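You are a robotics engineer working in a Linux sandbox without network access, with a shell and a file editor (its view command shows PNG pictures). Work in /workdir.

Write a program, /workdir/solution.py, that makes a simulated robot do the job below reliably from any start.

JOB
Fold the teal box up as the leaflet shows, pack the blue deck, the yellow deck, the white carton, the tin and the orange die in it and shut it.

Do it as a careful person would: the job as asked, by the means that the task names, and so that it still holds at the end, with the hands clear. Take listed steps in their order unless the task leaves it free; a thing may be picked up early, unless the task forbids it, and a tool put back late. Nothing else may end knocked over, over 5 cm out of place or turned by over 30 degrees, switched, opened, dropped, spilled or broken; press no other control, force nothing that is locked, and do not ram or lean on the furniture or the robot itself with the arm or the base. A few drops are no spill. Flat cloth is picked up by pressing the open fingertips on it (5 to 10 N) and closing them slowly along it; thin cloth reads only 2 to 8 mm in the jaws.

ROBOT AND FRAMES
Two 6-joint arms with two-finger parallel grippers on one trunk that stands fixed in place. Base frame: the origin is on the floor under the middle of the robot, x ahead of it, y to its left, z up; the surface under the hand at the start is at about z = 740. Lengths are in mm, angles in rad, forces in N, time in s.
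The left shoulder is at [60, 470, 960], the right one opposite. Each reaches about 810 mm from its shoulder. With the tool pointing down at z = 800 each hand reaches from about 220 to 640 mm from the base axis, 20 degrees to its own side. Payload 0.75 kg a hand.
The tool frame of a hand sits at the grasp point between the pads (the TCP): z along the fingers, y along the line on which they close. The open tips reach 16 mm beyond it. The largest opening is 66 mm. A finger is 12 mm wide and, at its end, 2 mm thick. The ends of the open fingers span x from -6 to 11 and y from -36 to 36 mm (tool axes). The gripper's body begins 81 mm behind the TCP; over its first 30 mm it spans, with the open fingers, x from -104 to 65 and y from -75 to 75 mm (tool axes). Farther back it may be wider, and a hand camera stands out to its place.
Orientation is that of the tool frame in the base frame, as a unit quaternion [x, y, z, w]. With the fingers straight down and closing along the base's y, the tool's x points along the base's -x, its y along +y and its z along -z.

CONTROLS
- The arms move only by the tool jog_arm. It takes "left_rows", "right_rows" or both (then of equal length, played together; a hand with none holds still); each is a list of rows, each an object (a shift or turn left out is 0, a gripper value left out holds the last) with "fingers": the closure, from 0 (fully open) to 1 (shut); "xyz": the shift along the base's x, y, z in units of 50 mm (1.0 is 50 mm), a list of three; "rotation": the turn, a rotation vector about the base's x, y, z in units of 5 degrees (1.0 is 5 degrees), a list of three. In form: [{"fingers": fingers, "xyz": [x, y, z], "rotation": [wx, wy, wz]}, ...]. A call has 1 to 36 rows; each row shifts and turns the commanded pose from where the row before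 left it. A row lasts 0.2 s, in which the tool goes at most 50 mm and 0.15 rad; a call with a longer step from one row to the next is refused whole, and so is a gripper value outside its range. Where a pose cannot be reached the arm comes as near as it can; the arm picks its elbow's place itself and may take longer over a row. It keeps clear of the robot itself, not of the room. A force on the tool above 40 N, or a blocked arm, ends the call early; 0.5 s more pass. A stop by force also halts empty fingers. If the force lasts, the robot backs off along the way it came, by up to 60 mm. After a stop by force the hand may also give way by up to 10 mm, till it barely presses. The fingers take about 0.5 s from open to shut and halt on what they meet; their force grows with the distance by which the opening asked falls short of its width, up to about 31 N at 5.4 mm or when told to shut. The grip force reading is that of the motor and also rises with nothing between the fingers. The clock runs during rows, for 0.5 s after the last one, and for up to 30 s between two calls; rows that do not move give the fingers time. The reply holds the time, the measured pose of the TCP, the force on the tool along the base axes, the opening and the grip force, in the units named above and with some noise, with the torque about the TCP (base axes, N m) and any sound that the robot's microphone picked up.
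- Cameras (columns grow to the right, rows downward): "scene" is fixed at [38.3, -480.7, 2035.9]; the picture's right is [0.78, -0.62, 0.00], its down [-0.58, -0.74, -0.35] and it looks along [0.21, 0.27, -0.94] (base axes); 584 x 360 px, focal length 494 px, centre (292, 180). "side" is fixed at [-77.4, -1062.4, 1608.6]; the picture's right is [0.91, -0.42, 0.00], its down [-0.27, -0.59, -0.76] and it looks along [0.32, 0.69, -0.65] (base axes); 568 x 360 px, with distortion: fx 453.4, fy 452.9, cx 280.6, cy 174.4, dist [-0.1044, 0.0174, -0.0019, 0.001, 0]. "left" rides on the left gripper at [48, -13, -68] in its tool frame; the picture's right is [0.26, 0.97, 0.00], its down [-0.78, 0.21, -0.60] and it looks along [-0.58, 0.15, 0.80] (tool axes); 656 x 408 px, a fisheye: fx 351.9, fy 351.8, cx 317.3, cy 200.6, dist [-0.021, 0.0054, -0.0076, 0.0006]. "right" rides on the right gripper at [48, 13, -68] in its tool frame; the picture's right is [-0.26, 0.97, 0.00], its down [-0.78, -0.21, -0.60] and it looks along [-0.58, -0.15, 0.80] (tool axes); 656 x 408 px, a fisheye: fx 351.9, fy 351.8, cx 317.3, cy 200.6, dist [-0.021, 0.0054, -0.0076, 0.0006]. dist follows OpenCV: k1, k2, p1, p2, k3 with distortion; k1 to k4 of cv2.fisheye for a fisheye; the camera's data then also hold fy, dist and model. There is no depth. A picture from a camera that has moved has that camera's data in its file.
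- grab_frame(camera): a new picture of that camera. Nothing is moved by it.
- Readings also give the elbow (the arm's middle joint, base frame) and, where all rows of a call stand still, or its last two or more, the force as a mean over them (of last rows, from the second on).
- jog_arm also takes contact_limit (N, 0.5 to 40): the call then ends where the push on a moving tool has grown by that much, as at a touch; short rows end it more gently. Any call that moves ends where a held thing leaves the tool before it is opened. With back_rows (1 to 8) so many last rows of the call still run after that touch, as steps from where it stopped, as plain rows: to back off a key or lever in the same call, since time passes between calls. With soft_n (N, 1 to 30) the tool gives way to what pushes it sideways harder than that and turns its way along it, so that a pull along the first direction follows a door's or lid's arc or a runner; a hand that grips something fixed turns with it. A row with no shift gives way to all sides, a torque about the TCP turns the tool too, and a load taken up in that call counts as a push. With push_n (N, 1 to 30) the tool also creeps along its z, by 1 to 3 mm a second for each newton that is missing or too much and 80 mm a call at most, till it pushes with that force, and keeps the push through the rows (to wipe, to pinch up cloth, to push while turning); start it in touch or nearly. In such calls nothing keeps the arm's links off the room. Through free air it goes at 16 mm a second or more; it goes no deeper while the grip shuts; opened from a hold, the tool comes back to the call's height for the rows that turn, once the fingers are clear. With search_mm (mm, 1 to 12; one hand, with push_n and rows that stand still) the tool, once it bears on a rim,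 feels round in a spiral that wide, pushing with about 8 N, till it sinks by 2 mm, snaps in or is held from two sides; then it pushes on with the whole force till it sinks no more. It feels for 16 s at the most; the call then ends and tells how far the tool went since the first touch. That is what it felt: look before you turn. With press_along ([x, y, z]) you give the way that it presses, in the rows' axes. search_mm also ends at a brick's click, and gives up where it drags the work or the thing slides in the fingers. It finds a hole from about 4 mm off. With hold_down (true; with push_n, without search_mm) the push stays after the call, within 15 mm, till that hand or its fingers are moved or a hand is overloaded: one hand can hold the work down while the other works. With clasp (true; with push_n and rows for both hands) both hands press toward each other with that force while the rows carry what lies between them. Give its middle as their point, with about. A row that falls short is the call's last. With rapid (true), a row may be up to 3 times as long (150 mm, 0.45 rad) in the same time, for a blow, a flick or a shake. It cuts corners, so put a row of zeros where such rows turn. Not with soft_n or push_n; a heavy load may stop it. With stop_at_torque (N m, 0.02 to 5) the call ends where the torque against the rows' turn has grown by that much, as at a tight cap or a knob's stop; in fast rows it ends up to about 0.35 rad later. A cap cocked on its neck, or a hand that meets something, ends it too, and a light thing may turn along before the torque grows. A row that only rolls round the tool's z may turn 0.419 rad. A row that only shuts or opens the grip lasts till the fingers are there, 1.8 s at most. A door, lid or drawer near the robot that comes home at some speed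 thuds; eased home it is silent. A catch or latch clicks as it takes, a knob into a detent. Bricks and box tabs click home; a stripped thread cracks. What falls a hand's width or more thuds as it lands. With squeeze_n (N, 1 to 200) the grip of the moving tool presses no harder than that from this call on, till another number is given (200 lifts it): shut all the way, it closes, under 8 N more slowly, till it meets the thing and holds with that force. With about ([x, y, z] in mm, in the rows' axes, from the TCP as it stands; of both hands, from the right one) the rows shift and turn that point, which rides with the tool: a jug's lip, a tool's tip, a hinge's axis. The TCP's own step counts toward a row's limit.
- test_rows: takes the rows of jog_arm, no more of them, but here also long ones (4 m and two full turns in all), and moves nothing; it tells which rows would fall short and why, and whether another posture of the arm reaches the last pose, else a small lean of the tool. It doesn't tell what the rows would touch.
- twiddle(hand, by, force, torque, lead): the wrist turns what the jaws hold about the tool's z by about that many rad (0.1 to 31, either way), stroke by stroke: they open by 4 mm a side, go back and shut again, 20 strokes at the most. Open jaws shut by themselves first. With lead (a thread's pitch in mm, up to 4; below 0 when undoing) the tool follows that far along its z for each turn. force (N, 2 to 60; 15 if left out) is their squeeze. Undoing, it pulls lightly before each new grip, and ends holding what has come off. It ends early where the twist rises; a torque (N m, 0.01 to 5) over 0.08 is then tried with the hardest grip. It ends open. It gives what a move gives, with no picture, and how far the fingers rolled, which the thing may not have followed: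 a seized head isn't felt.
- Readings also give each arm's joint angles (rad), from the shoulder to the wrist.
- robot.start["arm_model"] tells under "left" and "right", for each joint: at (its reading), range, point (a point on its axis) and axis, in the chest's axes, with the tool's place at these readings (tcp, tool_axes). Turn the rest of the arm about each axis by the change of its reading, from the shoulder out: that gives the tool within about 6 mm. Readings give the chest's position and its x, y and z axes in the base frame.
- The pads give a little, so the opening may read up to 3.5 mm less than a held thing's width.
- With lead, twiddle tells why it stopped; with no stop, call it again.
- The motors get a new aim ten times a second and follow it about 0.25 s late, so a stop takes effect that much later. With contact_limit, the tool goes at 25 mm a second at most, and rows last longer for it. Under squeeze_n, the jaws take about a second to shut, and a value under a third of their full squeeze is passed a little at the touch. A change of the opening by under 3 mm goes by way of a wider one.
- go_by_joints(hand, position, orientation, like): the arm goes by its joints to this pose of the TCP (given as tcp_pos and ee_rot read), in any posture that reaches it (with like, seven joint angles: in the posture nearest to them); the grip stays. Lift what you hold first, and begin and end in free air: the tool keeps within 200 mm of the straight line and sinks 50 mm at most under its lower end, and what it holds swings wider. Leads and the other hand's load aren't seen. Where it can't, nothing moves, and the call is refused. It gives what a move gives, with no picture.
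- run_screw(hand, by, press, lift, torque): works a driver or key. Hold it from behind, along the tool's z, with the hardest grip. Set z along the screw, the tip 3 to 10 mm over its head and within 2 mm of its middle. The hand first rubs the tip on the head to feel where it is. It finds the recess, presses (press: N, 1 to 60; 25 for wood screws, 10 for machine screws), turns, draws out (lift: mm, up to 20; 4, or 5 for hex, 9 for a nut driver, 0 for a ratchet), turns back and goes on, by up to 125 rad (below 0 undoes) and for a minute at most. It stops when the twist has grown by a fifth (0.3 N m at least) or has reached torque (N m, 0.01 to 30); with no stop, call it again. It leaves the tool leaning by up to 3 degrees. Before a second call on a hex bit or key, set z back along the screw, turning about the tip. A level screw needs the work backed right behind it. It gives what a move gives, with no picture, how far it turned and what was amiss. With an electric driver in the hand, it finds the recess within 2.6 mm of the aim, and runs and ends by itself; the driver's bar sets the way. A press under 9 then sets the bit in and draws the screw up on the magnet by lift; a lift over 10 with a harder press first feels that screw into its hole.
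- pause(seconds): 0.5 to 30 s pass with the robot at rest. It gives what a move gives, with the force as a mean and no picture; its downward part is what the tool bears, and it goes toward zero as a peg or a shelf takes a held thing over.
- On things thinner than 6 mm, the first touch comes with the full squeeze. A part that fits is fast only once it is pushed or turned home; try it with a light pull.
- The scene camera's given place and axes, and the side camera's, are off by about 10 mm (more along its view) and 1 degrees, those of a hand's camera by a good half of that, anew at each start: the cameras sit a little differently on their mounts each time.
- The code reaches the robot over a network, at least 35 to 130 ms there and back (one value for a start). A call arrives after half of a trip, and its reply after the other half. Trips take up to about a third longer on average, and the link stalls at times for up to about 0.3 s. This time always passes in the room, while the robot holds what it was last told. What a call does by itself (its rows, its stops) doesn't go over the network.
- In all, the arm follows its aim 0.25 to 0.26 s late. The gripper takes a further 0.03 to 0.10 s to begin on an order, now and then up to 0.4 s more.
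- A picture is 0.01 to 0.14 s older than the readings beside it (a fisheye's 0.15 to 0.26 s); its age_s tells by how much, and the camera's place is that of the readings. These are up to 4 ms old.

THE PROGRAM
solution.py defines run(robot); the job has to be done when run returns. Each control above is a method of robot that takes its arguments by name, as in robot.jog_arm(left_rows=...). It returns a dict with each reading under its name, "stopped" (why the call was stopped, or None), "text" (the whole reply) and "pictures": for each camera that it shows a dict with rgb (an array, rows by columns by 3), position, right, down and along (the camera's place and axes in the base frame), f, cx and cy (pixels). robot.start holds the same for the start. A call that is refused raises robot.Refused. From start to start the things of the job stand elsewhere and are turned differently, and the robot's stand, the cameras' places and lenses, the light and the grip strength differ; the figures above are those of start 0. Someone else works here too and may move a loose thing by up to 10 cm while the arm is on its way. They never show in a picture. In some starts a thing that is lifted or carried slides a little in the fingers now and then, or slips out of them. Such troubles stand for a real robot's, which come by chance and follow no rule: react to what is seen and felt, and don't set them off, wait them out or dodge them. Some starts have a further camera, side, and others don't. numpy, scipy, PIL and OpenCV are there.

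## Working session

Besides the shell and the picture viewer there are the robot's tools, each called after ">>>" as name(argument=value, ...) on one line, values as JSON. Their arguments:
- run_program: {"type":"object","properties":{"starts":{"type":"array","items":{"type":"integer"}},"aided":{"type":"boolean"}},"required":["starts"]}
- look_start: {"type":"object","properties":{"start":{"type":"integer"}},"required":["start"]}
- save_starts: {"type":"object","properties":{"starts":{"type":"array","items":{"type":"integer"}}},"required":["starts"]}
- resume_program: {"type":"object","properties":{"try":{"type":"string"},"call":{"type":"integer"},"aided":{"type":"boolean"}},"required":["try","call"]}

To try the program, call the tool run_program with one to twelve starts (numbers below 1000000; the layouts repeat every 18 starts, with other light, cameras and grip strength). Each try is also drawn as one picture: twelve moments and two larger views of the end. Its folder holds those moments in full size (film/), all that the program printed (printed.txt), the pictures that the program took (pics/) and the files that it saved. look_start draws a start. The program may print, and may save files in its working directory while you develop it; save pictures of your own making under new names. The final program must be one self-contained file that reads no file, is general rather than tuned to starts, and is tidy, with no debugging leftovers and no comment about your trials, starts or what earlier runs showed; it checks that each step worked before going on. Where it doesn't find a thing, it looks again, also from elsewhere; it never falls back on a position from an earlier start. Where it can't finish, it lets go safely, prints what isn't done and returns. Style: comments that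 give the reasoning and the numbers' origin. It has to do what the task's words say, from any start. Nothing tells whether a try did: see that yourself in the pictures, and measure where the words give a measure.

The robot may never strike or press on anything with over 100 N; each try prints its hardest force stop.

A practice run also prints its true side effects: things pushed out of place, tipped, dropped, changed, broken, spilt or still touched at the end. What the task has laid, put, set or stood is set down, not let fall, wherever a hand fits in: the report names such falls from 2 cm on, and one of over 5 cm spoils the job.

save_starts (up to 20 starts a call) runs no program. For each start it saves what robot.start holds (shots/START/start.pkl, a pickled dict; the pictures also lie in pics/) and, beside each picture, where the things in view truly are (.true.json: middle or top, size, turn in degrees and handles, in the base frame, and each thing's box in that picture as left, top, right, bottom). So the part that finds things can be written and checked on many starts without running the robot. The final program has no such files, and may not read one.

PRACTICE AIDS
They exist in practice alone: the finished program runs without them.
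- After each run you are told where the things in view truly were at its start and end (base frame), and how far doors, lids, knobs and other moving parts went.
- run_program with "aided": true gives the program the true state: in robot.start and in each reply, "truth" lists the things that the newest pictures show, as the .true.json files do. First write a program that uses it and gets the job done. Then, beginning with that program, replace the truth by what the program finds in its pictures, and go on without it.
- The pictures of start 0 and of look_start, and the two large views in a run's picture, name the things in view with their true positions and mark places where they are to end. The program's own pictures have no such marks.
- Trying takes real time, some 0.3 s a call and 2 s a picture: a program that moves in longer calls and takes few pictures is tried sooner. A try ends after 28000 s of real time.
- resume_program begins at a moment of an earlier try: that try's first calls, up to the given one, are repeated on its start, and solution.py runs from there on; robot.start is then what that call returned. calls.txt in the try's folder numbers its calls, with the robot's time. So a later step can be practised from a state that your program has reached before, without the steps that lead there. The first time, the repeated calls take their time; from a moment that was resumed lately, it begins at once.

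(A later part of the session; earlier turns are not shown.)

View /tmp/a.png

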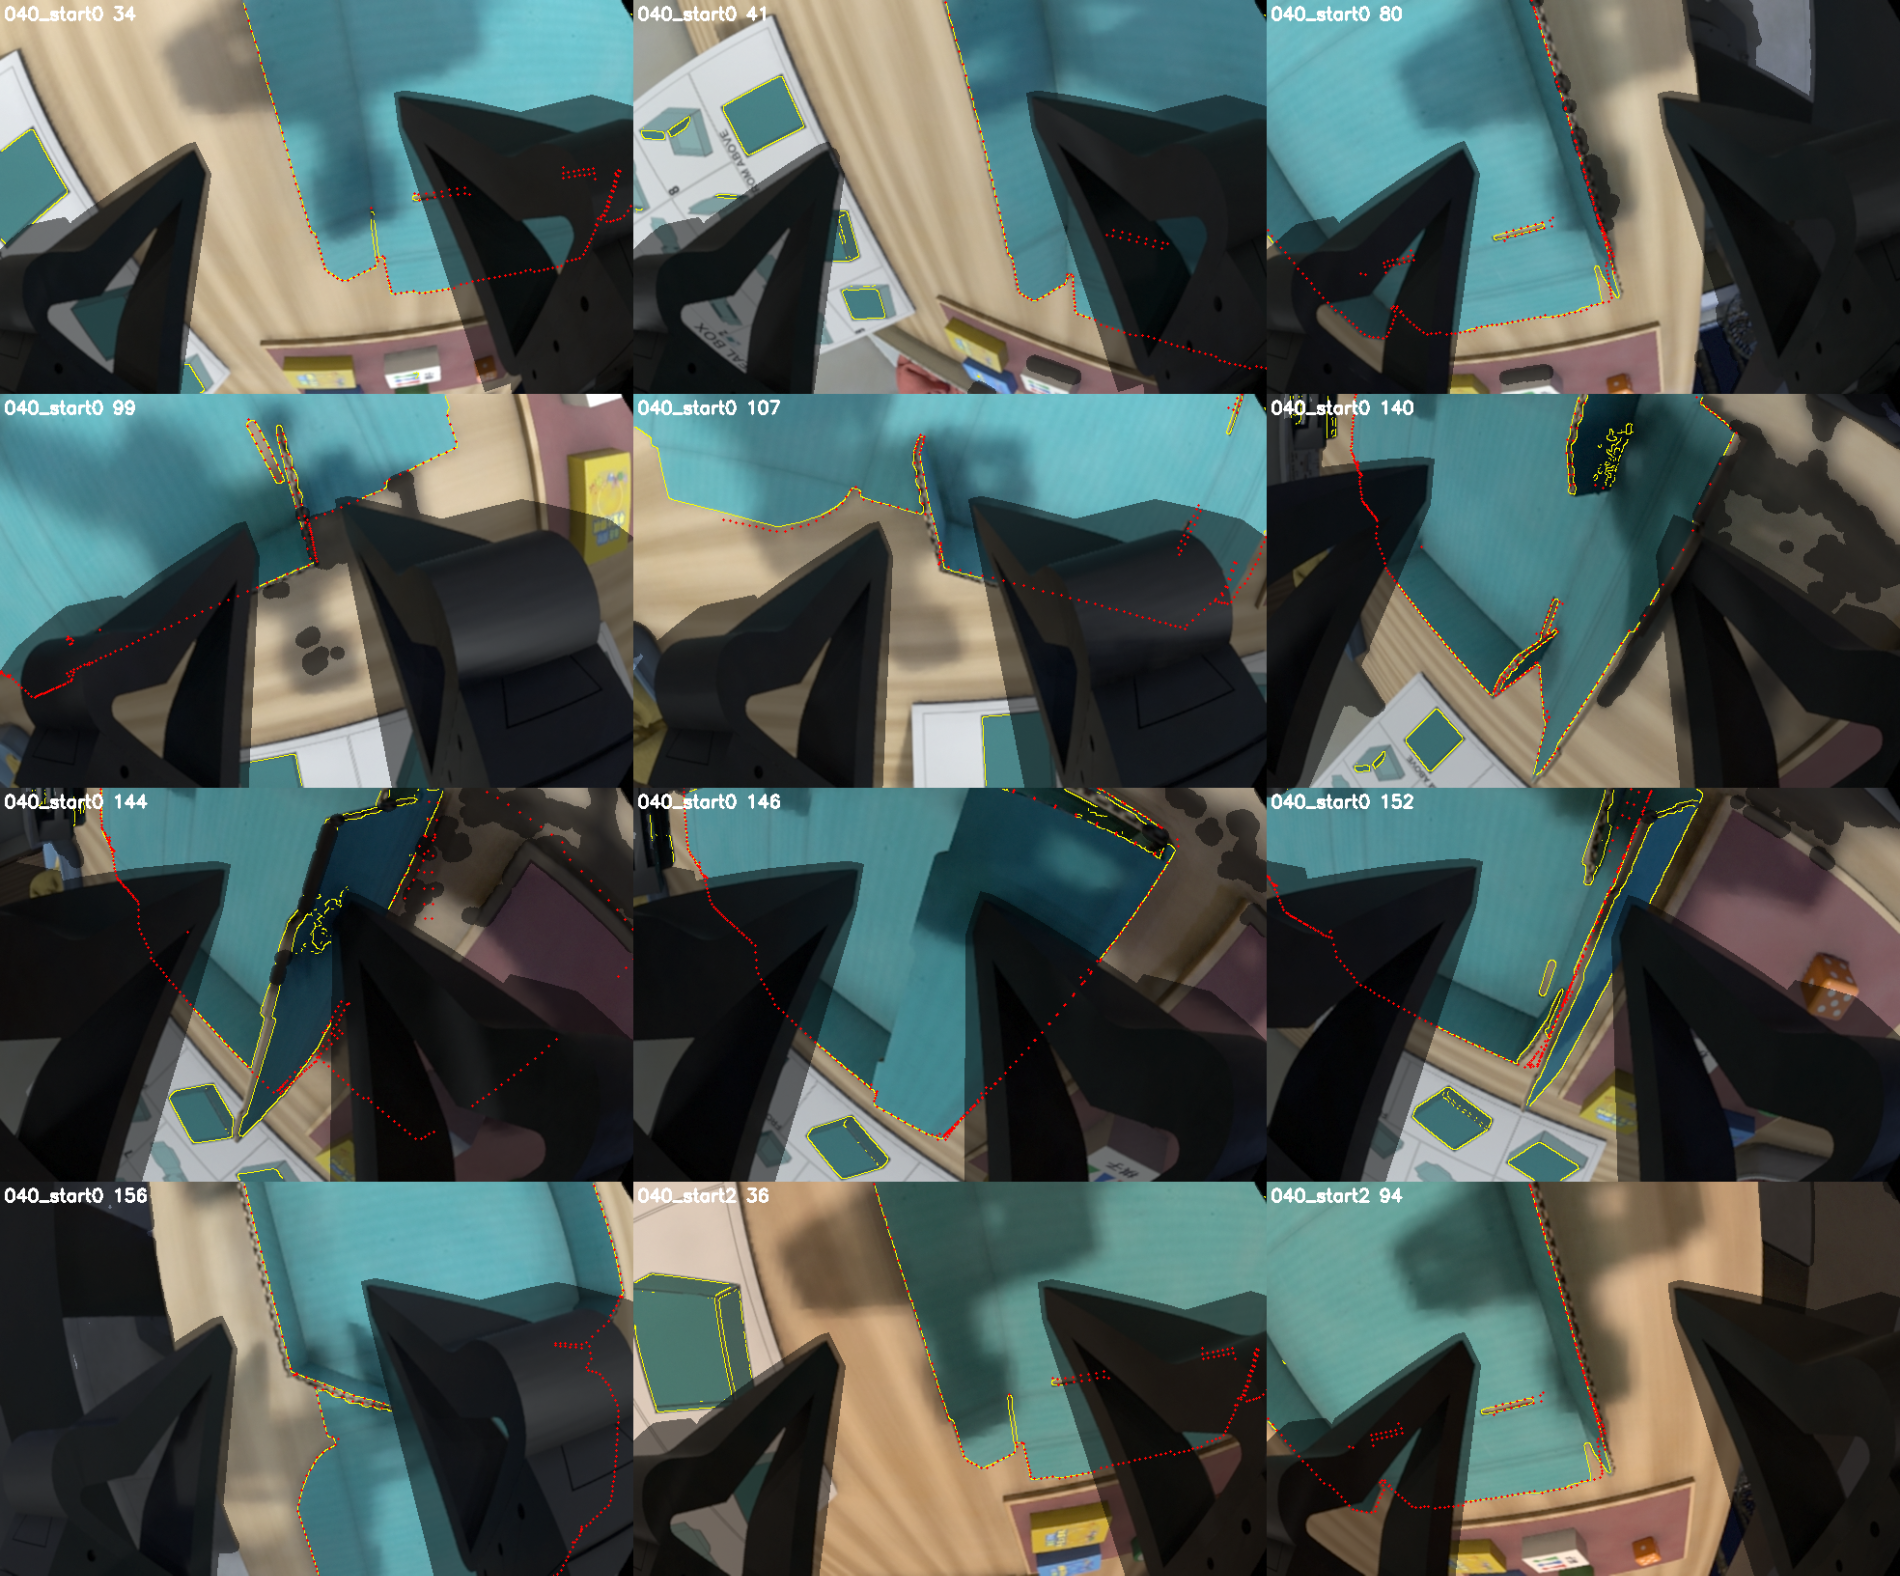

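```bash
cd /workdir; ls; wc -l src/*.py dev/*.py; cat build.sh; cat src/a_base.py src/b_arm.py
```

```text
__pycache__
build.sh
dev
exp
pics
runs
shots
solution.py
src
start0
   127 src/a_base.py
   218 src/b_arm.py
   162 src/c_rig.py
   138 src/d_box.py
    35 src/e_cal.py
   294 src/e_see.py
   586 src/f_fold.py
    35 dev/an1.py
    35 dev/an2.py
     9 dev/an3.py
     8 dev/ang.py
     8 dev/calls.py
    37 dev/cam.py
    38 dev/data.py
   140 dev/devtools.py
   163 dev/f_fold_v1.py
   239 dev/f_fold_v2.py
   337 dev/f_fold_v3.py
   505 dev/f_fold_v4.py
    43 dev/fing.py
    49 dev/fit0.py
    46 dev/fit1.py
    28 dev/kin.py
    39 dev/mock.py
     7 dev/reach.py
    13 dev/shots.py
    20 dev/show.py
    10 dev/t1.py
    20 dev/vt.py
  3389 total
#!/bin/bash
cd /workdir; cat src/[a-y]_*.py dev/devtools.py "$1" > solution.py; python3 -m py_compile solution.py
import re

import numpy as np
import cv2
from scipy.ndimage import gaussian_filter1d, map_coordinates
from scipy.optimize import least_squares
from scipy.spatial import cKDTree
from scipy.spatial.transform import Rotation

HANDS = ("left", "right")
TABLE = 740.0
EX, EY, EZ = np.eye(3)


class Failed(Exception):
    """A step could not be brought to its end."""


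# ---------------------------------------------------------------- geometry

def vec(*a):
    return np.array(a, float)


def unit(v):
    v = np.asarray(v, float)
    return v / np.linalg.norm(v)


def exp_rot(w):
    return cv2.Rodrigues(np.asarray(w, float))[0]


def log_rot(R):
    return Rotation.from_matrix(R).as_rotvec()


def turn(axis, degrees):
    return exp_rot(unit(axis) * np.radians(degrees))


def sind(a):
    return np.sin(np.radians(a))


def cosd(a):
    return np.cos(np.radians(a))


def wrap(a, period=360.0):
    return (a + period / 2) % period - period / 2


def tool(z, y):
    """Tool axes with the fingers along z and the closing line as near to y as can be."""
    z = unit(z)
    y = unit(np.asarray(y, float) - z * (z @ y))
    return np.column_stack([np.cross(y, z), y, z])


# ---------------------------------------------------------------- cameras

class View:
    """One picture with its lens and its place (rows of R: right, down, along)."""

    def __init__(self, name, pic):
        self.name = name
        self.rgb = pic["rgb"]
        self.pos = np.array(pic["position"], float)
        self.R = Rotation.from_matrix([pic["right"], pic["down"], pic["along"]]).as_matrix()
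        self.f = vec(pic["f"], pic.get("fy", pic["f"]))
        self.c = vec(pic["cx"], pic["cy"])
        self.dist = np.array(pic.get("dist", np.zeros(5)), float)
        self.fisheye = pic.get("model") == "fisheye"
        self.opening = self.tips = self.tool = None     # of the hand that carries the camera
        self.balls = []                                 # round the arms that may be in the way

    def pixels(self, c):
        """Pixels of points given in the camera's own axes."""
        k = self.dist
        if self.fisheye:
            r = np.hypot(c[:, 0], c[:, 1]) + 1e-9
            t = np.minimum(np.arctan2(r, c[:, 2]), 1.5)
            t2 = t * t
            m = c[:, :2] * (t * (1 + t2 * (k[0] + t2 * (k[1] + t2 * (k[2] + t2 * k[3])))) / r)[:, None]
        else:
            x, y = (c[:, :2] / np.maximum(c[:, 2:], 1.0)).T
            r2 = np.minimum(x * x + y * y, 1.5)
            s = 1 + r2 * (k[0] + r2 * (k[1] + r2 * k[4]))
            m = np.column_stack([x * s + 2 * k[2] * x * y + k[3] * (r2 + 2 * x * x),
                                 y * s + 2 * k[3] * x * y + k[2] * (r2 + 2 * y * y)])
        return m * self.f + self.c

    def project(self, points, shift=None):
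        """Pixels of world points; shift = (rotation vector, offset) moves the camera."""
        d = np.atleast_2d(points) - self.pos
        if shift is not None:
            d = (d - shift[3:]) @ exp_rot(shift[:3])
        return self.pixels(d @ self.R.T)

    def move(self, shift):
        self.R = self.R @ exp_rot(shift[:3]).T
        self.pos = self.pos + shift[3:]

    def rays(self, uv):
        K = np.array([[self.f[0], 0, self.c[0]], [0, self.f[1], self.c[1]], [0, 0, 1]])
        undo = cv2.fisheye.undistortPoints if self.fisheye else cv2.undistortPoints
        m = undo(np.asarray(uv, float).reshape(-1, 1, 2), K, self.dist)[:, 0]
        return np.column_stack([m, np.ones(len(m))]) @ self.R

    def on_plane(self, uv, z):
        d = self.rays(uv)
        return self.pos + d * ((z - self.pos[2]) / d[:, 2])[:, None]


def sample(image, uv):
    return map_coordinates(image, [uv[..., 1], uv[..., 0]], order=1, cval=np.nan)


def peak(score, steps):
    """Place (between the steps) and height of the highest score in each row."""
    rows = np.arange(len(score))
    k = score.argmax(1)
    j = np.clip(k, 1, score.shape[1] - 2)
    a, b, c = score[rows, j - 1], score[rows, j], score[rows, j + 1]
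    sub = np.clip(0.5 * (a - c) / np.minimum(a - 2 * b + c, -1e-6), -0.5, 0.5)
    return steps[j] + sub * (steps[1] - steps[0]), np.where(j == k, b, 0.0), j


# ---------------------------------------------------------------- arms

TIP = vec(4.0, 0.0, 16.0)     # middle of the fingers' end edges in the tool frame
TIP_HALF = 5.3                # half the length of such an edge
OPEN = 66.0
# Per joint: the lag that friction leaves behind the command (rad), the droop for each
# metre of the wrist's lever (rad), and the stiffness (N m per rad).
PLAY = vec(5.5, 11.3, 9.0, 3.5, 3.0, 7.0) * 1e-3
DROOP = vec(0.0, -0.045, -0.05, 0.0, 0.0, 0.0)
STIFF = vec(200.0, 270.0, 270.0, 100.0, 100.0, 50.0)


class Pose:
    """Where the fingertips are to go: place, axes, opening, push (N) and mm a row."""

    def __init__(self, p, R, opening=None, push=(0, 0, 0), step=30.0):
        self.p, self.R, self.opening = np.array(p, float), R, opening
        self.push, self.step = np.array(push, float), step

    def clears_stand(self):
        """Whether the gripper's body and the wrist keep off the robot's own stand."""
        corners = [(x, y * s, -97) for x, y in ((-104, 20), (-40, 75), (10, 75), (65, 25)) for s in (-1, 1)]
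        body, wrist = self.p + np.array(corners) @ self.R.T, self.p - 216 * self.R[:, 2]
        return np.all((body[:, 0] > 186) | (body[:, 2] > 885)) and (wrist[0] > 198 or wrist[2] > 960)


class Arm:
    """One arm. Poses are those of the fingertips, and true ones as far as pictures tell."""

    def __init__(self, name, start):
        model = start["arm_model"][name]
        self.name = name
        self.joints = [i for i, (low, high) in enumerate(model["range"]) if high > low]
        chest = np.array(start["chest position"], float)
        self.zero = np.array(model["at"])[self.joints]
        self.limits = np.array(model["range"])[self.joints]
        self.points = np.array(model["point"])[self.joints] + chest
        self.axes = np.array([unit(model["axis"][i]) for i in self.joints])
        self.R0 = Rotation.from_matrix(np.array(model["tool_axes"]).T).as_matrix()
        self.p0 = np.array(model["tcp"]) + chest + self.R0 @ TIP
        self.shoulder = self.points[1]
        self.offset = np.zeros(6)     # true joint angles less the read ones
        self.local = np.zeros(6)      # what the last picture added to that
        self.slack = np.zeros(6)      # where each joint's command stands within its play
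        self.push = np.zeros(3)
        self.opening_asked = OPEN
        self.camera_at = self.camera_axes = None
        self.read(start)
        self.order = self.q - self.droop(self.q)

    def chain(self, q):
        """Place and axes of the fingertips, and each joint's place and axis."""
        R, t = np.eye(3), np.zeros(3)
        axes, points = np.empty((6, 3)), np.empty((6, 3))
        for i in range(6):
            axes[i], points[i] = R @ self.axes[i], R @ self.points[i] + t
            R = R @ exp_rot(self.axes[i] * (q[i] - self.zero[i]))
            t = points[i] - R @ self.points[i]
        return R @ self.p0 + t, R @ self.R0, points, axes

    def fk(self, q):
        """Place and axes of the fingertips, and the Jacobian (mm and rad for each rad)."""
        p, R, points, axes = self.chain(q)
        return p, R, np.vstack([np.cross(axes, p - points).T, axes.T])

    def balls(self):
        """Centres and radii of balls that hold the arm."""
        p, R, points, _ = self.chain(self.true_q)
        hand = [((0, s * (self.opening / 2 + d / 4), -d), 9 + d / 3) for s in (1, -1) for d in (0, 10, 25, 45, 70)]
        hand += [((x, y, -112), 38) for x, y in ((-80, 0), (-40, 0), (0, 0), (45, 0), (0, 50), (0, -50))]
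        links = np.linspace([points[1], points[2], p - 216 * R[:, 2]], [points[2], p - 216 * R[:, 2], p - 130 * R[:, 2]], 9)
        return [(p + R @ c, r) for c, r in hand] + [(c, 65) for c in links.reshape(-1, 3)]

    def ik(self, p, R, q):
        """Joint angles near q for a pose, or None where it is out of reach."""
        q = np.array(q, float)
        for _ in range(60):
            p1, R1, J = self.fk(q)
            e = np.r_[p - p1, 200 * log_rot(R @ R1.T)]
            if np.abs(e).max() < 0.01:
                return q
            J[3:] *= 200
            d = np.linalg.solve(J.T @ J + 9 * np.eye(6), J.T @ e)
            q += d * min(1.0, 0.4 / np.abs(d).max())
        return None

    def droop(self, q):
        p, R, J = self.fk(q)
        return DROOP * (J[2] - np.cross(J[3:].T, 216 * R[:, 2])[:, 2]) / 1000

    def read(self, reply):
        n = self.name
        self.read_R = Rotation.from_quat(reply[n + "_ee_rot"]).as_matrix()
        self.read_tcp = np.array(reply[n + "_tcp_pos"], float)
        q = np.array(reply[n + "_joint angles"])[self.joints]
        fine = self.ik(self.read_tcp + self.read_R @ TIP, self.read_R, q)
        self.q = q if fine is None else fine
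        self.opening = reply[n + "_opening"]
        self.force = np.array(reply[n + "_wrist_force"], float)
        self.grip = reply[n + "_grasp_force"]

    @property
    def step(self):
        """What the arm was last told."""
        return self.order, self.slack, self.opening_asked, self.push

    @step.setter
    def step(self, step):
        self.order, self.slack, self.opening_asked, self.push = step

    @property
    def true_q(self):
        return self.q + self.offset + self.local

    @property
    def p(self):
        return self.fk(self.true_q)[0]

    @property
    def R(self):
        return self.fk(self.true_q)[1]

    def give(self, q, push):
        """How far the command has to lie beyond q for the fingertips to push so."""
        return self.fk(q)[2][:3].T @ push / 1000 / STIFF

    def plan(self, poses, begin=None, q=None, margin=0.0):
        """Per row: the joints' command, their slack, the opening and the push."""
        shift = self.offset + self.local
        if q is None:
            q = self.true_q if begin is None else self.ik(begin.p, begin.R, self.true_q)
        if q is None:
            raise Failed(f"the {self.name} arm can't reach {begin.p.round()}")
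        p, R, _ = self.fk(q)
        slack, opening, push, steps = self.slack, self.opening_asked, self.push, []
        for to in poses:
            w = log_rot(to.R @ R.T)
            wanted = opening if to.opening is None else to.opening
            # The TCP and the wrist sweep farther than the tips in a turn.
            n = int(np.ceil(max(np.linalg.norm(to.p - p) / to.step, 1,
                                np.linalg.norm(w) / min(0.11, 0.02 * to.step))))
            for s in np.arange(1, n + 1) / n:
                q1 = self.ik(p + s * (to.p - p), exp_rot(s * w) @ R, q)
                if q1 is None or not self.within(q1 - shift, margin):
                    raise Failed(f"the {self.name} arm can't reach {to.p.round()}")
                # A joint that reverses first has to cross its play.
                slack = np.clip(slack + 8 * (q1 - q), -PLAY, PLAY)
                q, f = q1, push + s * (to.push - push)
                order = q - shift - self.droop(q) + slack + self.give(q, f)
                steps.append((order, slack, opening + s * (wanted - opening), f))
            p, R, opening, push = to.p, to.R, wanted, to.push
        return steps

    def split(self, steps):
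        """The same way with no row over the robot's limits of 50 mm and 0.15 rad."""
        short, before = [], self.order
        for order, *others in steps:
            (p, R, _), (p1, R1, _) = self.fk(before), self.fk(order)
            n = int(max(np.linalg.norm(p1 - R1 @ TIP - p + R @ TIP) / 48, np.linalg.norm(log_rot(R1 @ R.T)) / 0.145)) + 1
            short += [(before + (order - before) * (k + 1) / n, *others) for k in range(n)]
            before = order
        return short

    def postures(self, pose):
        """The joint angles, with the elbow up and the wrist not flipped, that reach a pose."""
        d = pose.p - self.shoulder
        for roll in (-2.0, 0.0, 2.0):
            q = self.ik(pose.p, pose.R, np.r_[self.heading(d), 0.3, 1.4, 0.0, 1.4, roll])
            if q is not None and abs(q[3]) < 1.9:
                q[5] = wrap(q[5], 2 * np.pi)
                if self.within(q - self.offset - self.local):
                    return q
        return None

    def raised(self, q, z):
        """The posture with the tips brought up to z, or as far toward it as the arm allows."""
        p, R, _ = self.fk(q)
        for rise in np.linspace(0, z - p[2], 7)[1:] if z > p[2] else ():
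            q1 = self.ik(p + rise * EZ, R, q)
            if q1 is None or not self.within(q1 - self.offset - self.local, 0.08):
                break
            q = q1
        return q

    def heading(self, d):
        ahead = self.p0 - self.shoulder
        return self.zero[0] + self.axes[0, 2] * wrap(np.arctan2(d[1], d[0]) - np.arctan2(ahead[1], ahead[0]), 2 * np.pi)

    def reaches(self, poses, margin=0.02):
        """Whether the arm can get to the first pose and go on from there through the others."""
        q = self.postures(poses[0])
        try:
            return (q is not None and all(p.clears_stand() for p in poses)
                    and bool(self.plan([Pose(p.p, p.R, step=60) for p in poses], q=q, margin=margin)))
        except Failed:
            return False

    def within(self, q, margin=0.0):
        """Whether the elbow and the wrist are well bent, and no joint is at its end."""
        return q[2] > 0.4 + 2 * margin and q[4] > 0.17 + margin and np.all(
            (q > self.limits[:, 0] + 0.04 + margin) & (q < self.limits[:, 1] - 0.04 - margin))

    def rows(self, steps):
        p, R, _ = self.fk(self.order)
        rows = []
        for order, _, opening, _ in steps:
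            p1, R1, _ = self.fk(order)
            rows.append({"xyz": (((p1 - R1 @ TIP) - (p - R @ TIP)) / 50).tolist(),
                         "rotation": (np.degrees(log_rot(R1 @ R.T)) / 5).tolist(),
                         "fingers": float(np.clip(1 - opening / OPEN, 0, 1))})
            p, R = p1, R1
        return rows

    def settle(self, gain=0.8):
        """In free air the joints tell where the command must stand. Rows are steps from there."""
        self.order = self.order + gain * (self.q - self.droop(self.true_q) + self.slack + self.give(self.true_q, self.push) - self.order)
```

```bash
cd /workdir; cat src/c_rig.py src/d_box.py src/e_cal.py
```

```text
class Rig:
    """The robot: both arms and the cameras."""

    def __init__(self, robot):
        self.robot = robot
        self.arms = {h: Arm(h, robot.start) for h in HANDS}
        self.cameras = list(robot.start["pictures"])
        self.fixed = {c: np.zeros(6) for c in self.cameras if c not in HANDS}
        self.sounds = []
        for h, arm in self.arms.items():
            view = View(h, robot.start["pictures"][h])
            arm.camera_at = arm.read_R.T @ (view.pos - arm.read_tcp) - TIP
            arm.camera_axes = view.R @ arm.read_R

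    def call(self, name, **args):
        reply = getattr(self.robot, name)(**args)
        if "left_tcp_pos" in reply:
            for arm in self.arms.values():
                arm.read(reply)
        return reply

    def play(self, plans, loaded=False, **options):
        """Runs planned rows (hand -> steps). Returns why the robot stopped, if it did. Card that
        leaves the fingers ends a call too; the rows then go on, unless the hand is loaded."""
        while True:
            plans = {h: self.arms[h].split(steps) for h, steps in plans.items()}
            count = max(len(steps) for steps in plans.values())
            plans = {h: steps + steps[-1:] * (count - len(steps)) for h, steps in plans.items()}
            rows = {h + "_rows": self.arms[h].rows(steps[:36]) for h, steps in plans.items()}
            reply = self.call("jog_arm", **rows, **options)
            why = reply["stopped"] or ("fell short" if "short" in reply["text"] else None)
            for h, steps in plans.items():
                self.arms[h].step = steps[:36][-1]
            if why:
                self.after_stop([h for h in HANDS if h not in plans])
            done = 36
            if why and "held thing" in why and not loaded:
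                done = max(min(int(re.search(r"row (\d+)", why + " row 1").group(1)), count - 1), 1)
            elif why:
                return why
            if done >= count:
                return None
            plans = {h: steps[done:] for h, steps in plans.items()}

    def after_stop(self, idle):
        """A stop makes the poses that the robot reads its commands, for both hands. A hand
        that was holding the work down has to take up its push again."""
        holds = {h: [self.arms[h].step] for h in idle if self.arms[h].push.any()}
        for arm in self.arms.values():
            arm.step = arm.q.copy(), np.zeros(6), arm.opening_asked, np.zeros(3)
        if holds:
            self.play(holds)

    def move(self, hand, poses, begin=None, rest=1, **options):
        steps = self.arms[hand].plan(poses, begin)
        return self.play({hand: steps + steps[-1:] * rest}, **options)

    def ease(self, hand, pose, rows, begin=None, **options):
        """A short move in which the command changes evenly, also while it crosses the joints' play."""
        arm = self.arms[hand]
        order, *others = arm.plan([pose], begin)[-1]
        return self.play({hand: [(arm.order + (order - arm.order) * (k + 1) / rows, *others) for k in range(rows)]}, **options)

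    def go(self, hand, poses, within=None):
        """A move through free air, corrected till the fingertips are so near their aim."""
        arm = self.arms[hand]
        self.move(hand, poses)
        arm.settle()
        end = poses[-1]
        for _ in range(4 if within else 0):
            if np.linalg.norm(arm.p - end.p) < within:
                break
            # The joints' friction acts alike only when the hand comes in the same way again.
            self.move(hand, [Pose(end.p + 12 * unit(poses[-2].p - end.p), end.R, step=12), end])
            arm.settle(1.0)

    def insist(self, hand, pose, within=2.5, limit=25.0):
        """Goes to a pose against a resistance: the soft arm pushes harder till it is there.
        Returns the push that it took."""
        arm, begin = self.arms[hand], None
        for _ in range(4):
            self.move(hand, [pose], begin)
            miss, J = pose.p - arm.p, arm.fk(arm.true_q)[2][:3]
            if np.linalg.norm(miss) < within or np.linalg.norm(pose.push) > limit - 0.1:
                break
            push = pose.push + np.linalg.solve((J / STIFF) @ J.T / 1000 + 0.2 * np.eye(3), miss)
            begin, pose = pose, Pose(pose.p, pose.R, pose.opening, push * min(1, limit / np.linalg.norm(push)))
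        return arm.push

    def travel(self, hand, poses, clear=75.0, within=None):
        """Goes to the first pose by way of the joints, with the tips so far over the table, and
        then on through the others."""
        arm, first = self.arms[hand], poses[0]
        a, b = arm.true_q, arm.postures(first)
        if b is None:
            raise Failed(f"the {hand} arm can't reach {first.p.round()}")
        count = int(np.abs(b - a).max() / 0.3) + 1
        way = []
        for s in np.arange(count + 1) / count:
            p, R, _ = arm.fk(arm.raised(a + s * (b - a), TABLE + clear))
            way.append(Pose(p, R, first.opening if s else None, step=45))
        self.go(hand, way + poses, within)

    def look(self, name):
        view = View(name, self.call("grab_frame", camera=name)["pictures"][name])
        if name in HANDS:
            self.place_view(view, self.arms[name])
        else:
            view.move(self.fixed[name])
        view.balls = [ball for hand, arm in self.arms.items() if hand != name for ball in arm.balls()]
        return view

    @staticmethod
    def place_view(view, arm):
        p, R, _ = arm.fk(arm.true_q)
        view.pos, view.R = p + R @ arm.camera_at, arm.camera_axes @ R.T
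        view.opening, view.q, view.tips, view.tool = arm.opening, arm.q.copy(), p, R


def finger_edges(opening, side):
    """Outline of a finger's end as its camera sees it (from the tips, tool axes): a point on
    the outer edge, the two corners of the end, a point on the inner edge."""
    y = opening / 2
    return np.array([[8.0, y + 8.5, -13.0], [5.3, y, 0], [-5.2, y, 0], [-8.4, y, -15.0]]) * [1, side, 1]


def calibrate_mount(arm, view):
    """The camera sits some mm off on its mount: its place follows from the fingertips."""
    light = np.minimum(view.rgb.max(2), 110).astype(float)
    starts, ends, signs = [], [], []
    for side in (-1, 1):
        edge = finger_edges(view.opening, side)
        for a, b in zip(edge[:-1], edge[1:]):
            for s in np.linspace(0.15, 0.85, 10):
                starts.append(a + s * (b - a))
                ends.append(starts[-1] + unit(b - a))
                signs.append(-side)

    def seen(at):
        a, b = (view.pixels((np.array(p) - at) @ arm.camera_axes.T) for p in (starts, ends))
        d = (b - a) / np.linalg.norm(b - a, axis=1)[:, None]
        return a, np.column_stack([d[:, 1], -d[:, 0]]) * np.array(signs)[:, None]

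    blurred = cv2.GaussianBlur(light, (0, 0), 2)
    best, top = None, -np.inf
    for shift in np.mgrid[-12:12.1:1, -12:12.1:1, -9:9.1:3].reshape(3, -1).T:
        uv, n = seen(arm.camera_at + shift)
        score = np.nansum(np.minimum(sample(blurred, uv + 3 * n) - sample(blurred, uv - 3 * n), 40))
        if score > top:
            best, top = arm.camera_at + shift, score
    for reach in (7, 4, 3):
        uv, n = seen(best)
        steps = np.arange(-reach, reach + 0.1, 0.5)
        profile = np.nan_to_num(sample(light, uv[:, None] + n[:, None] * steps[:, None]))
        at, height, _ = peak(gaussian_filter1d(profile, 2, axis=1, order=1), steps)
        ok, found = height > 2, uv + n * at[:, None]
        fit = least_squares(lambda x: ((seen(x)[0] - found) * n).sum(1)[ok], best, loss="cauchy")
        best = fit.x
    arm.camera_at = best
    return ok.sum(), np.median(np.abs(fit.fun)), fit.fun, ok


# ---------------------------------------------------------------- the box

CARD = 2.5                    # the card's thickness
MID = TABLE + CARD / 2
SIDE_X, END_Y, WALL = 96.5, 81.5, 43.0     # the floor's half sizes, and the walls' height
EAR_Y, TOP_Y, INNER_Y, LID_Y, FLAP_Y, WING_X = 78.3, 124.5, 131.5, -124.6, -277.6, 92.0


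def _mirrored(half):
    return half + [(-x, y) for x, y in reversed(half)]


def _panels():
    """name -> (parent, point on the crease, its axis, outline), as the blank lies flat. The
    box's x runs across it, its y toward the wall that rolls over. A positive angle folds up."""
    panels = {
        "floor": (None, None, None, _mirrored([(SIDE_X, END_Y), (SIDE_X, -END_Y)])),
        "front": ("floor", (0, END_Y), EX, _mirrored([(97.5, TOP_Y), (97.5, END_Y)])),
        "top": ("front", (0, TOP_Y), EX, _mirrored([(93.7, INNER_Y), (93.7, TOP_Y)])),
        "inner": ("top", (0, INNER_Y), EX, _mirrored([(90.4, 171), (93.7, INNER_Y)])),
        "back": ("floor", (0, -END_Y), -EX, _mirrored([(97.5, -END_Y), (97.5, LID_Y)])),
        "lid": ("back", (0, LID_Y), -EX, _mirrored([(WING_X, LID_Y), (WING_X, FLAP_Y)])),
        "flap": ("lid", (0, FLAP_Y), -EX, _mirrored([(87.8, FLAP_Y), (76.2, -311.7)])),
    }
    for s in (1, -1):
        def flip(outline):
            return [(s * x, y) for x, y in outline][::s]
        panels[f"side{s}"] = ("floor", (s * SIDE_X, 0), -s * EY, flip(
            [(SIDE_X, EAR_Y), (139.5, EAR_Y), (139.5, -EAR_Y), (SIDE_X, -EAR_Y)]))
        panels[f"front ear{s}"] = (f"side{s}", (0, EAR_Y), EX, flip(
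            [(99.3, 132.8), (126.8, 132.8), (137.4, 113.6), (137.4, EAR_Y), (99.3, EAR_Y)]))
        panels[f"back ear{s}"] = (f"side{s}", (0, -EAR_Y), -EX, flip(
            [(99.3, -EAR_Y), (137.8, -EAR_Y), (137.8, -106.3), (128.2, -125.3), (99.3, -125.3)]))
        panels[f"wing{s}"] = ("lid", (s * WING_X, 0), -s * EY, flip(
            [(WING_X, -129), (105, -134), (118, -148.5), (128.1, -168), (128.1, -256.5), (WING_X, -269.6)]))
    return panels


PANELS = _panels()
TABS = [((s * 36, 174), (s * 68, 174))[::s] for s in (1, -1)]


class Box:
    """The box's place on the table and the angles of its creases (degrees)."""

    def __init__(self, x, y, yaw):
        self.x, self.y, self.yaw = x, y, yaw
        self.angle = {name: 0.0 for name in PANELS}

    @property
    def R(self):
        return turn(EZ, self.yaw)

    def at(self, x, y, z=0.0):
        """World place of a point given in the box's axes, z from the table."""
        return self.R @ vec(x, y, z) + [self.x, self.y, TABLE]

    def local(self, p):
        return (np.asarray(p) - [self.x, self.y, TABLE]) @ self.R

    def frames(self):
        """Each panel's turn and shift from the flat blank into the world."""
        out = {}
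        for name, (parent, point, axis, _) in PANELS.items():
            if parent is None:
                out[name] = (self.R, vec(self.x, self.y, MID))
            else:
                R, t = out[parent]
                R1, c = R @ turn(axis, self.angle[name]), vec(*point, 0)
                out[name] = (R1, t + R @ c - R1 @ c)
        return out

    def bent(self, angles):
        other = Box(self.x, self.y, self.yaw)
        other.angle = {**self.angle, **angles}
        return other

    def holding(self, name, x, y, along, side, opening=0.0, step=5.0):
        """Fingers that lie along a panel, their tips at (x, y) of the flat blank."""
        R, t = self.frames()[name]
        return Pose(R @ vec(x, y, 0) + t, tool(R @ vec(*along, 0), side * R[:, 2]), opening, step=step)


def _flat_outline(spacing=4.0):
    """Points along the flat blank's rim with their outward normals."""
    shapes = [np.array(p[3], np.float32) for p in PANELS.values()]
    edges = [(a, b) for s in shapes for a, b in zip(s, np.roll(s, -1, 0))] + [np.array(t) for t in TABS]
    points, normals = [], []
    for a, b in edges:
        length = np.linalg.norm(b - a)
        d = (b - a) / length
        n = vec(-d[1], d[0])
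        for s in np.arange(2.5, length - 2, spacing):
            p = a + s * d
            on_tab = abs(p[1] - 171) < 0.1 and 32 < abs(p[0]) < 72
            if not on_tab and all(cv2.pointPolygonTest(c, tuple(p + 6 * n), True) < -2 for c in shapes):
                points.append([*p, 0])
                normals.append([*n, 0])
    return np.array(points), np.array(normals)


RIM, RIM_NORMALS = _flat_outline()


def tealness(rgb):
    rgb = rgb.astype(np.float32)
    return (rgb[..., 1] + rgb[..., 2]) / 2 - rgb[..., 0]


def find_rim(view, points, normals, reach, shift=None):
    """Where, along the normal in the picture, teal ends near each projected point."""
    uv = view.project(points, shift)
    along = view.project(points + np.cross(normals, EZ), shift) - uv
    n = np.column_stack([along[:, 1], -along[:, 0]]) / (np.linalg.norm(along, axis=1)[:, None] + 1e-9)
    n *= np.sign(((view.project(points + normals, shift) - uv) * n).sum(1))[:, None]
    steps = np.arange(-reach - 4, reach + 4.1, 0.5)
    line = uv[:, None] + n[:, None] * steps[:, None]
    teal, light = sample(tealness(view.rgb), line), sample(view.rgb.mean(2), line)
    at, height, k = peak(-gaussian_filter1d(np.nan_to_num(teal), 2, axis=1, order=1)[:, 8:-8], steps[8:-8])
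    i = np.arange(len(uv))
    # What lies beyond has to be neither teal nor the black of the robot.
    ok = (height > 3) & (teal[i, k + 2] > 18) & (teal[i, k + 14] < 15) & (light[i, k + 14] > 55)
    return uv + n * at[:, None], n, ok & ~np.isnan(teal).any(1)


def fit_camera_to_blank(view, box, reaches, sigma=(0.1, 20.0)):
    """The camera's shift that lays the flat blank's rim over the one in the picture."""
    points, normals = RIM @ box.R.T + box.at(0, 0, CARD), RIM_NORMALS @ box.R.T
    x, prior = np.zeros(6), np.repeat(sigma, 3)
    for reach in reaches:
        found, n, ok = find_rim(view, points, normals, reach, x)
        fit = least_squares(lambda x: np.r_[((view.project(points[ok], x) - found[ok]) * n[ok]).sum(1), x / prior],
                            x, loss="cauchy", f_scale=max(0.7, reach / 5), x_scale=prior)
        x = fit.x
    error = np.abs(fit.fun[:-6])
    return x, fit.jac.T @ fit.jac, int((error < 1).sum()), ok.sum()


def camera_error(arm, q, pos, R):
    """The shift from the hand camera's place at joint angles q to a place (pos, R)."""
    p1, R1, _ = arm.fk(q)
    return np.r_[log_rot(R.T @ arm.camera_axes @ R1.T), pos - p1 - R1 @ arm.camera_at]


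def whiten(information, floor=(0.003, 0.5)):
    """Weights for a camera's shift; the floor stands for what the picture's fit can't know."""
    spread = np.linalg.inv(information) * 0.25 + np.diag(np.repeat(floor, 3) ** 2)
    return np.linalg.inv(np.linalg.cholesky(spread))


def calibrate_joints(arm, sightings):
    def residuals(x):
        return np.concatenate([W @ camera_error(arm, q + x, pos, R) for q, pos, R, W in sightings] + [x / 0.05])
    arm.offset = least_squares(residuals, arm.offset, loss="soft_l1", x_scale=0.01).x
    arm.local = np.zeros(6)


def sight_blank(rig, hand, box, reaches=(12, 8, 5, 3), floor=(0.006, 2.0)):
    view = rig.look(hand)
    shift, information, good, seen = fit_camera_to_blank(view, box, reaches)
    view.move(shift)
    return (view.q, view.pos, view.R, whiten(information, floor)), good, seen


def correct(rig, hand, box):
    arm = rig.arms[hand]
    (q, pos, R, W), good, seen = sight_blank(rig, hand, box, floor=(0.002, 0.2))
    before = arm.p
    arm.local = least_squares(lambda x: np.r_[W @ camera_error(arm, q + arm.offset + x, pos, R), x / 0.01],
                              arm.local, x_scale=0.01).x
    return good, seen, arm.p - before
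```

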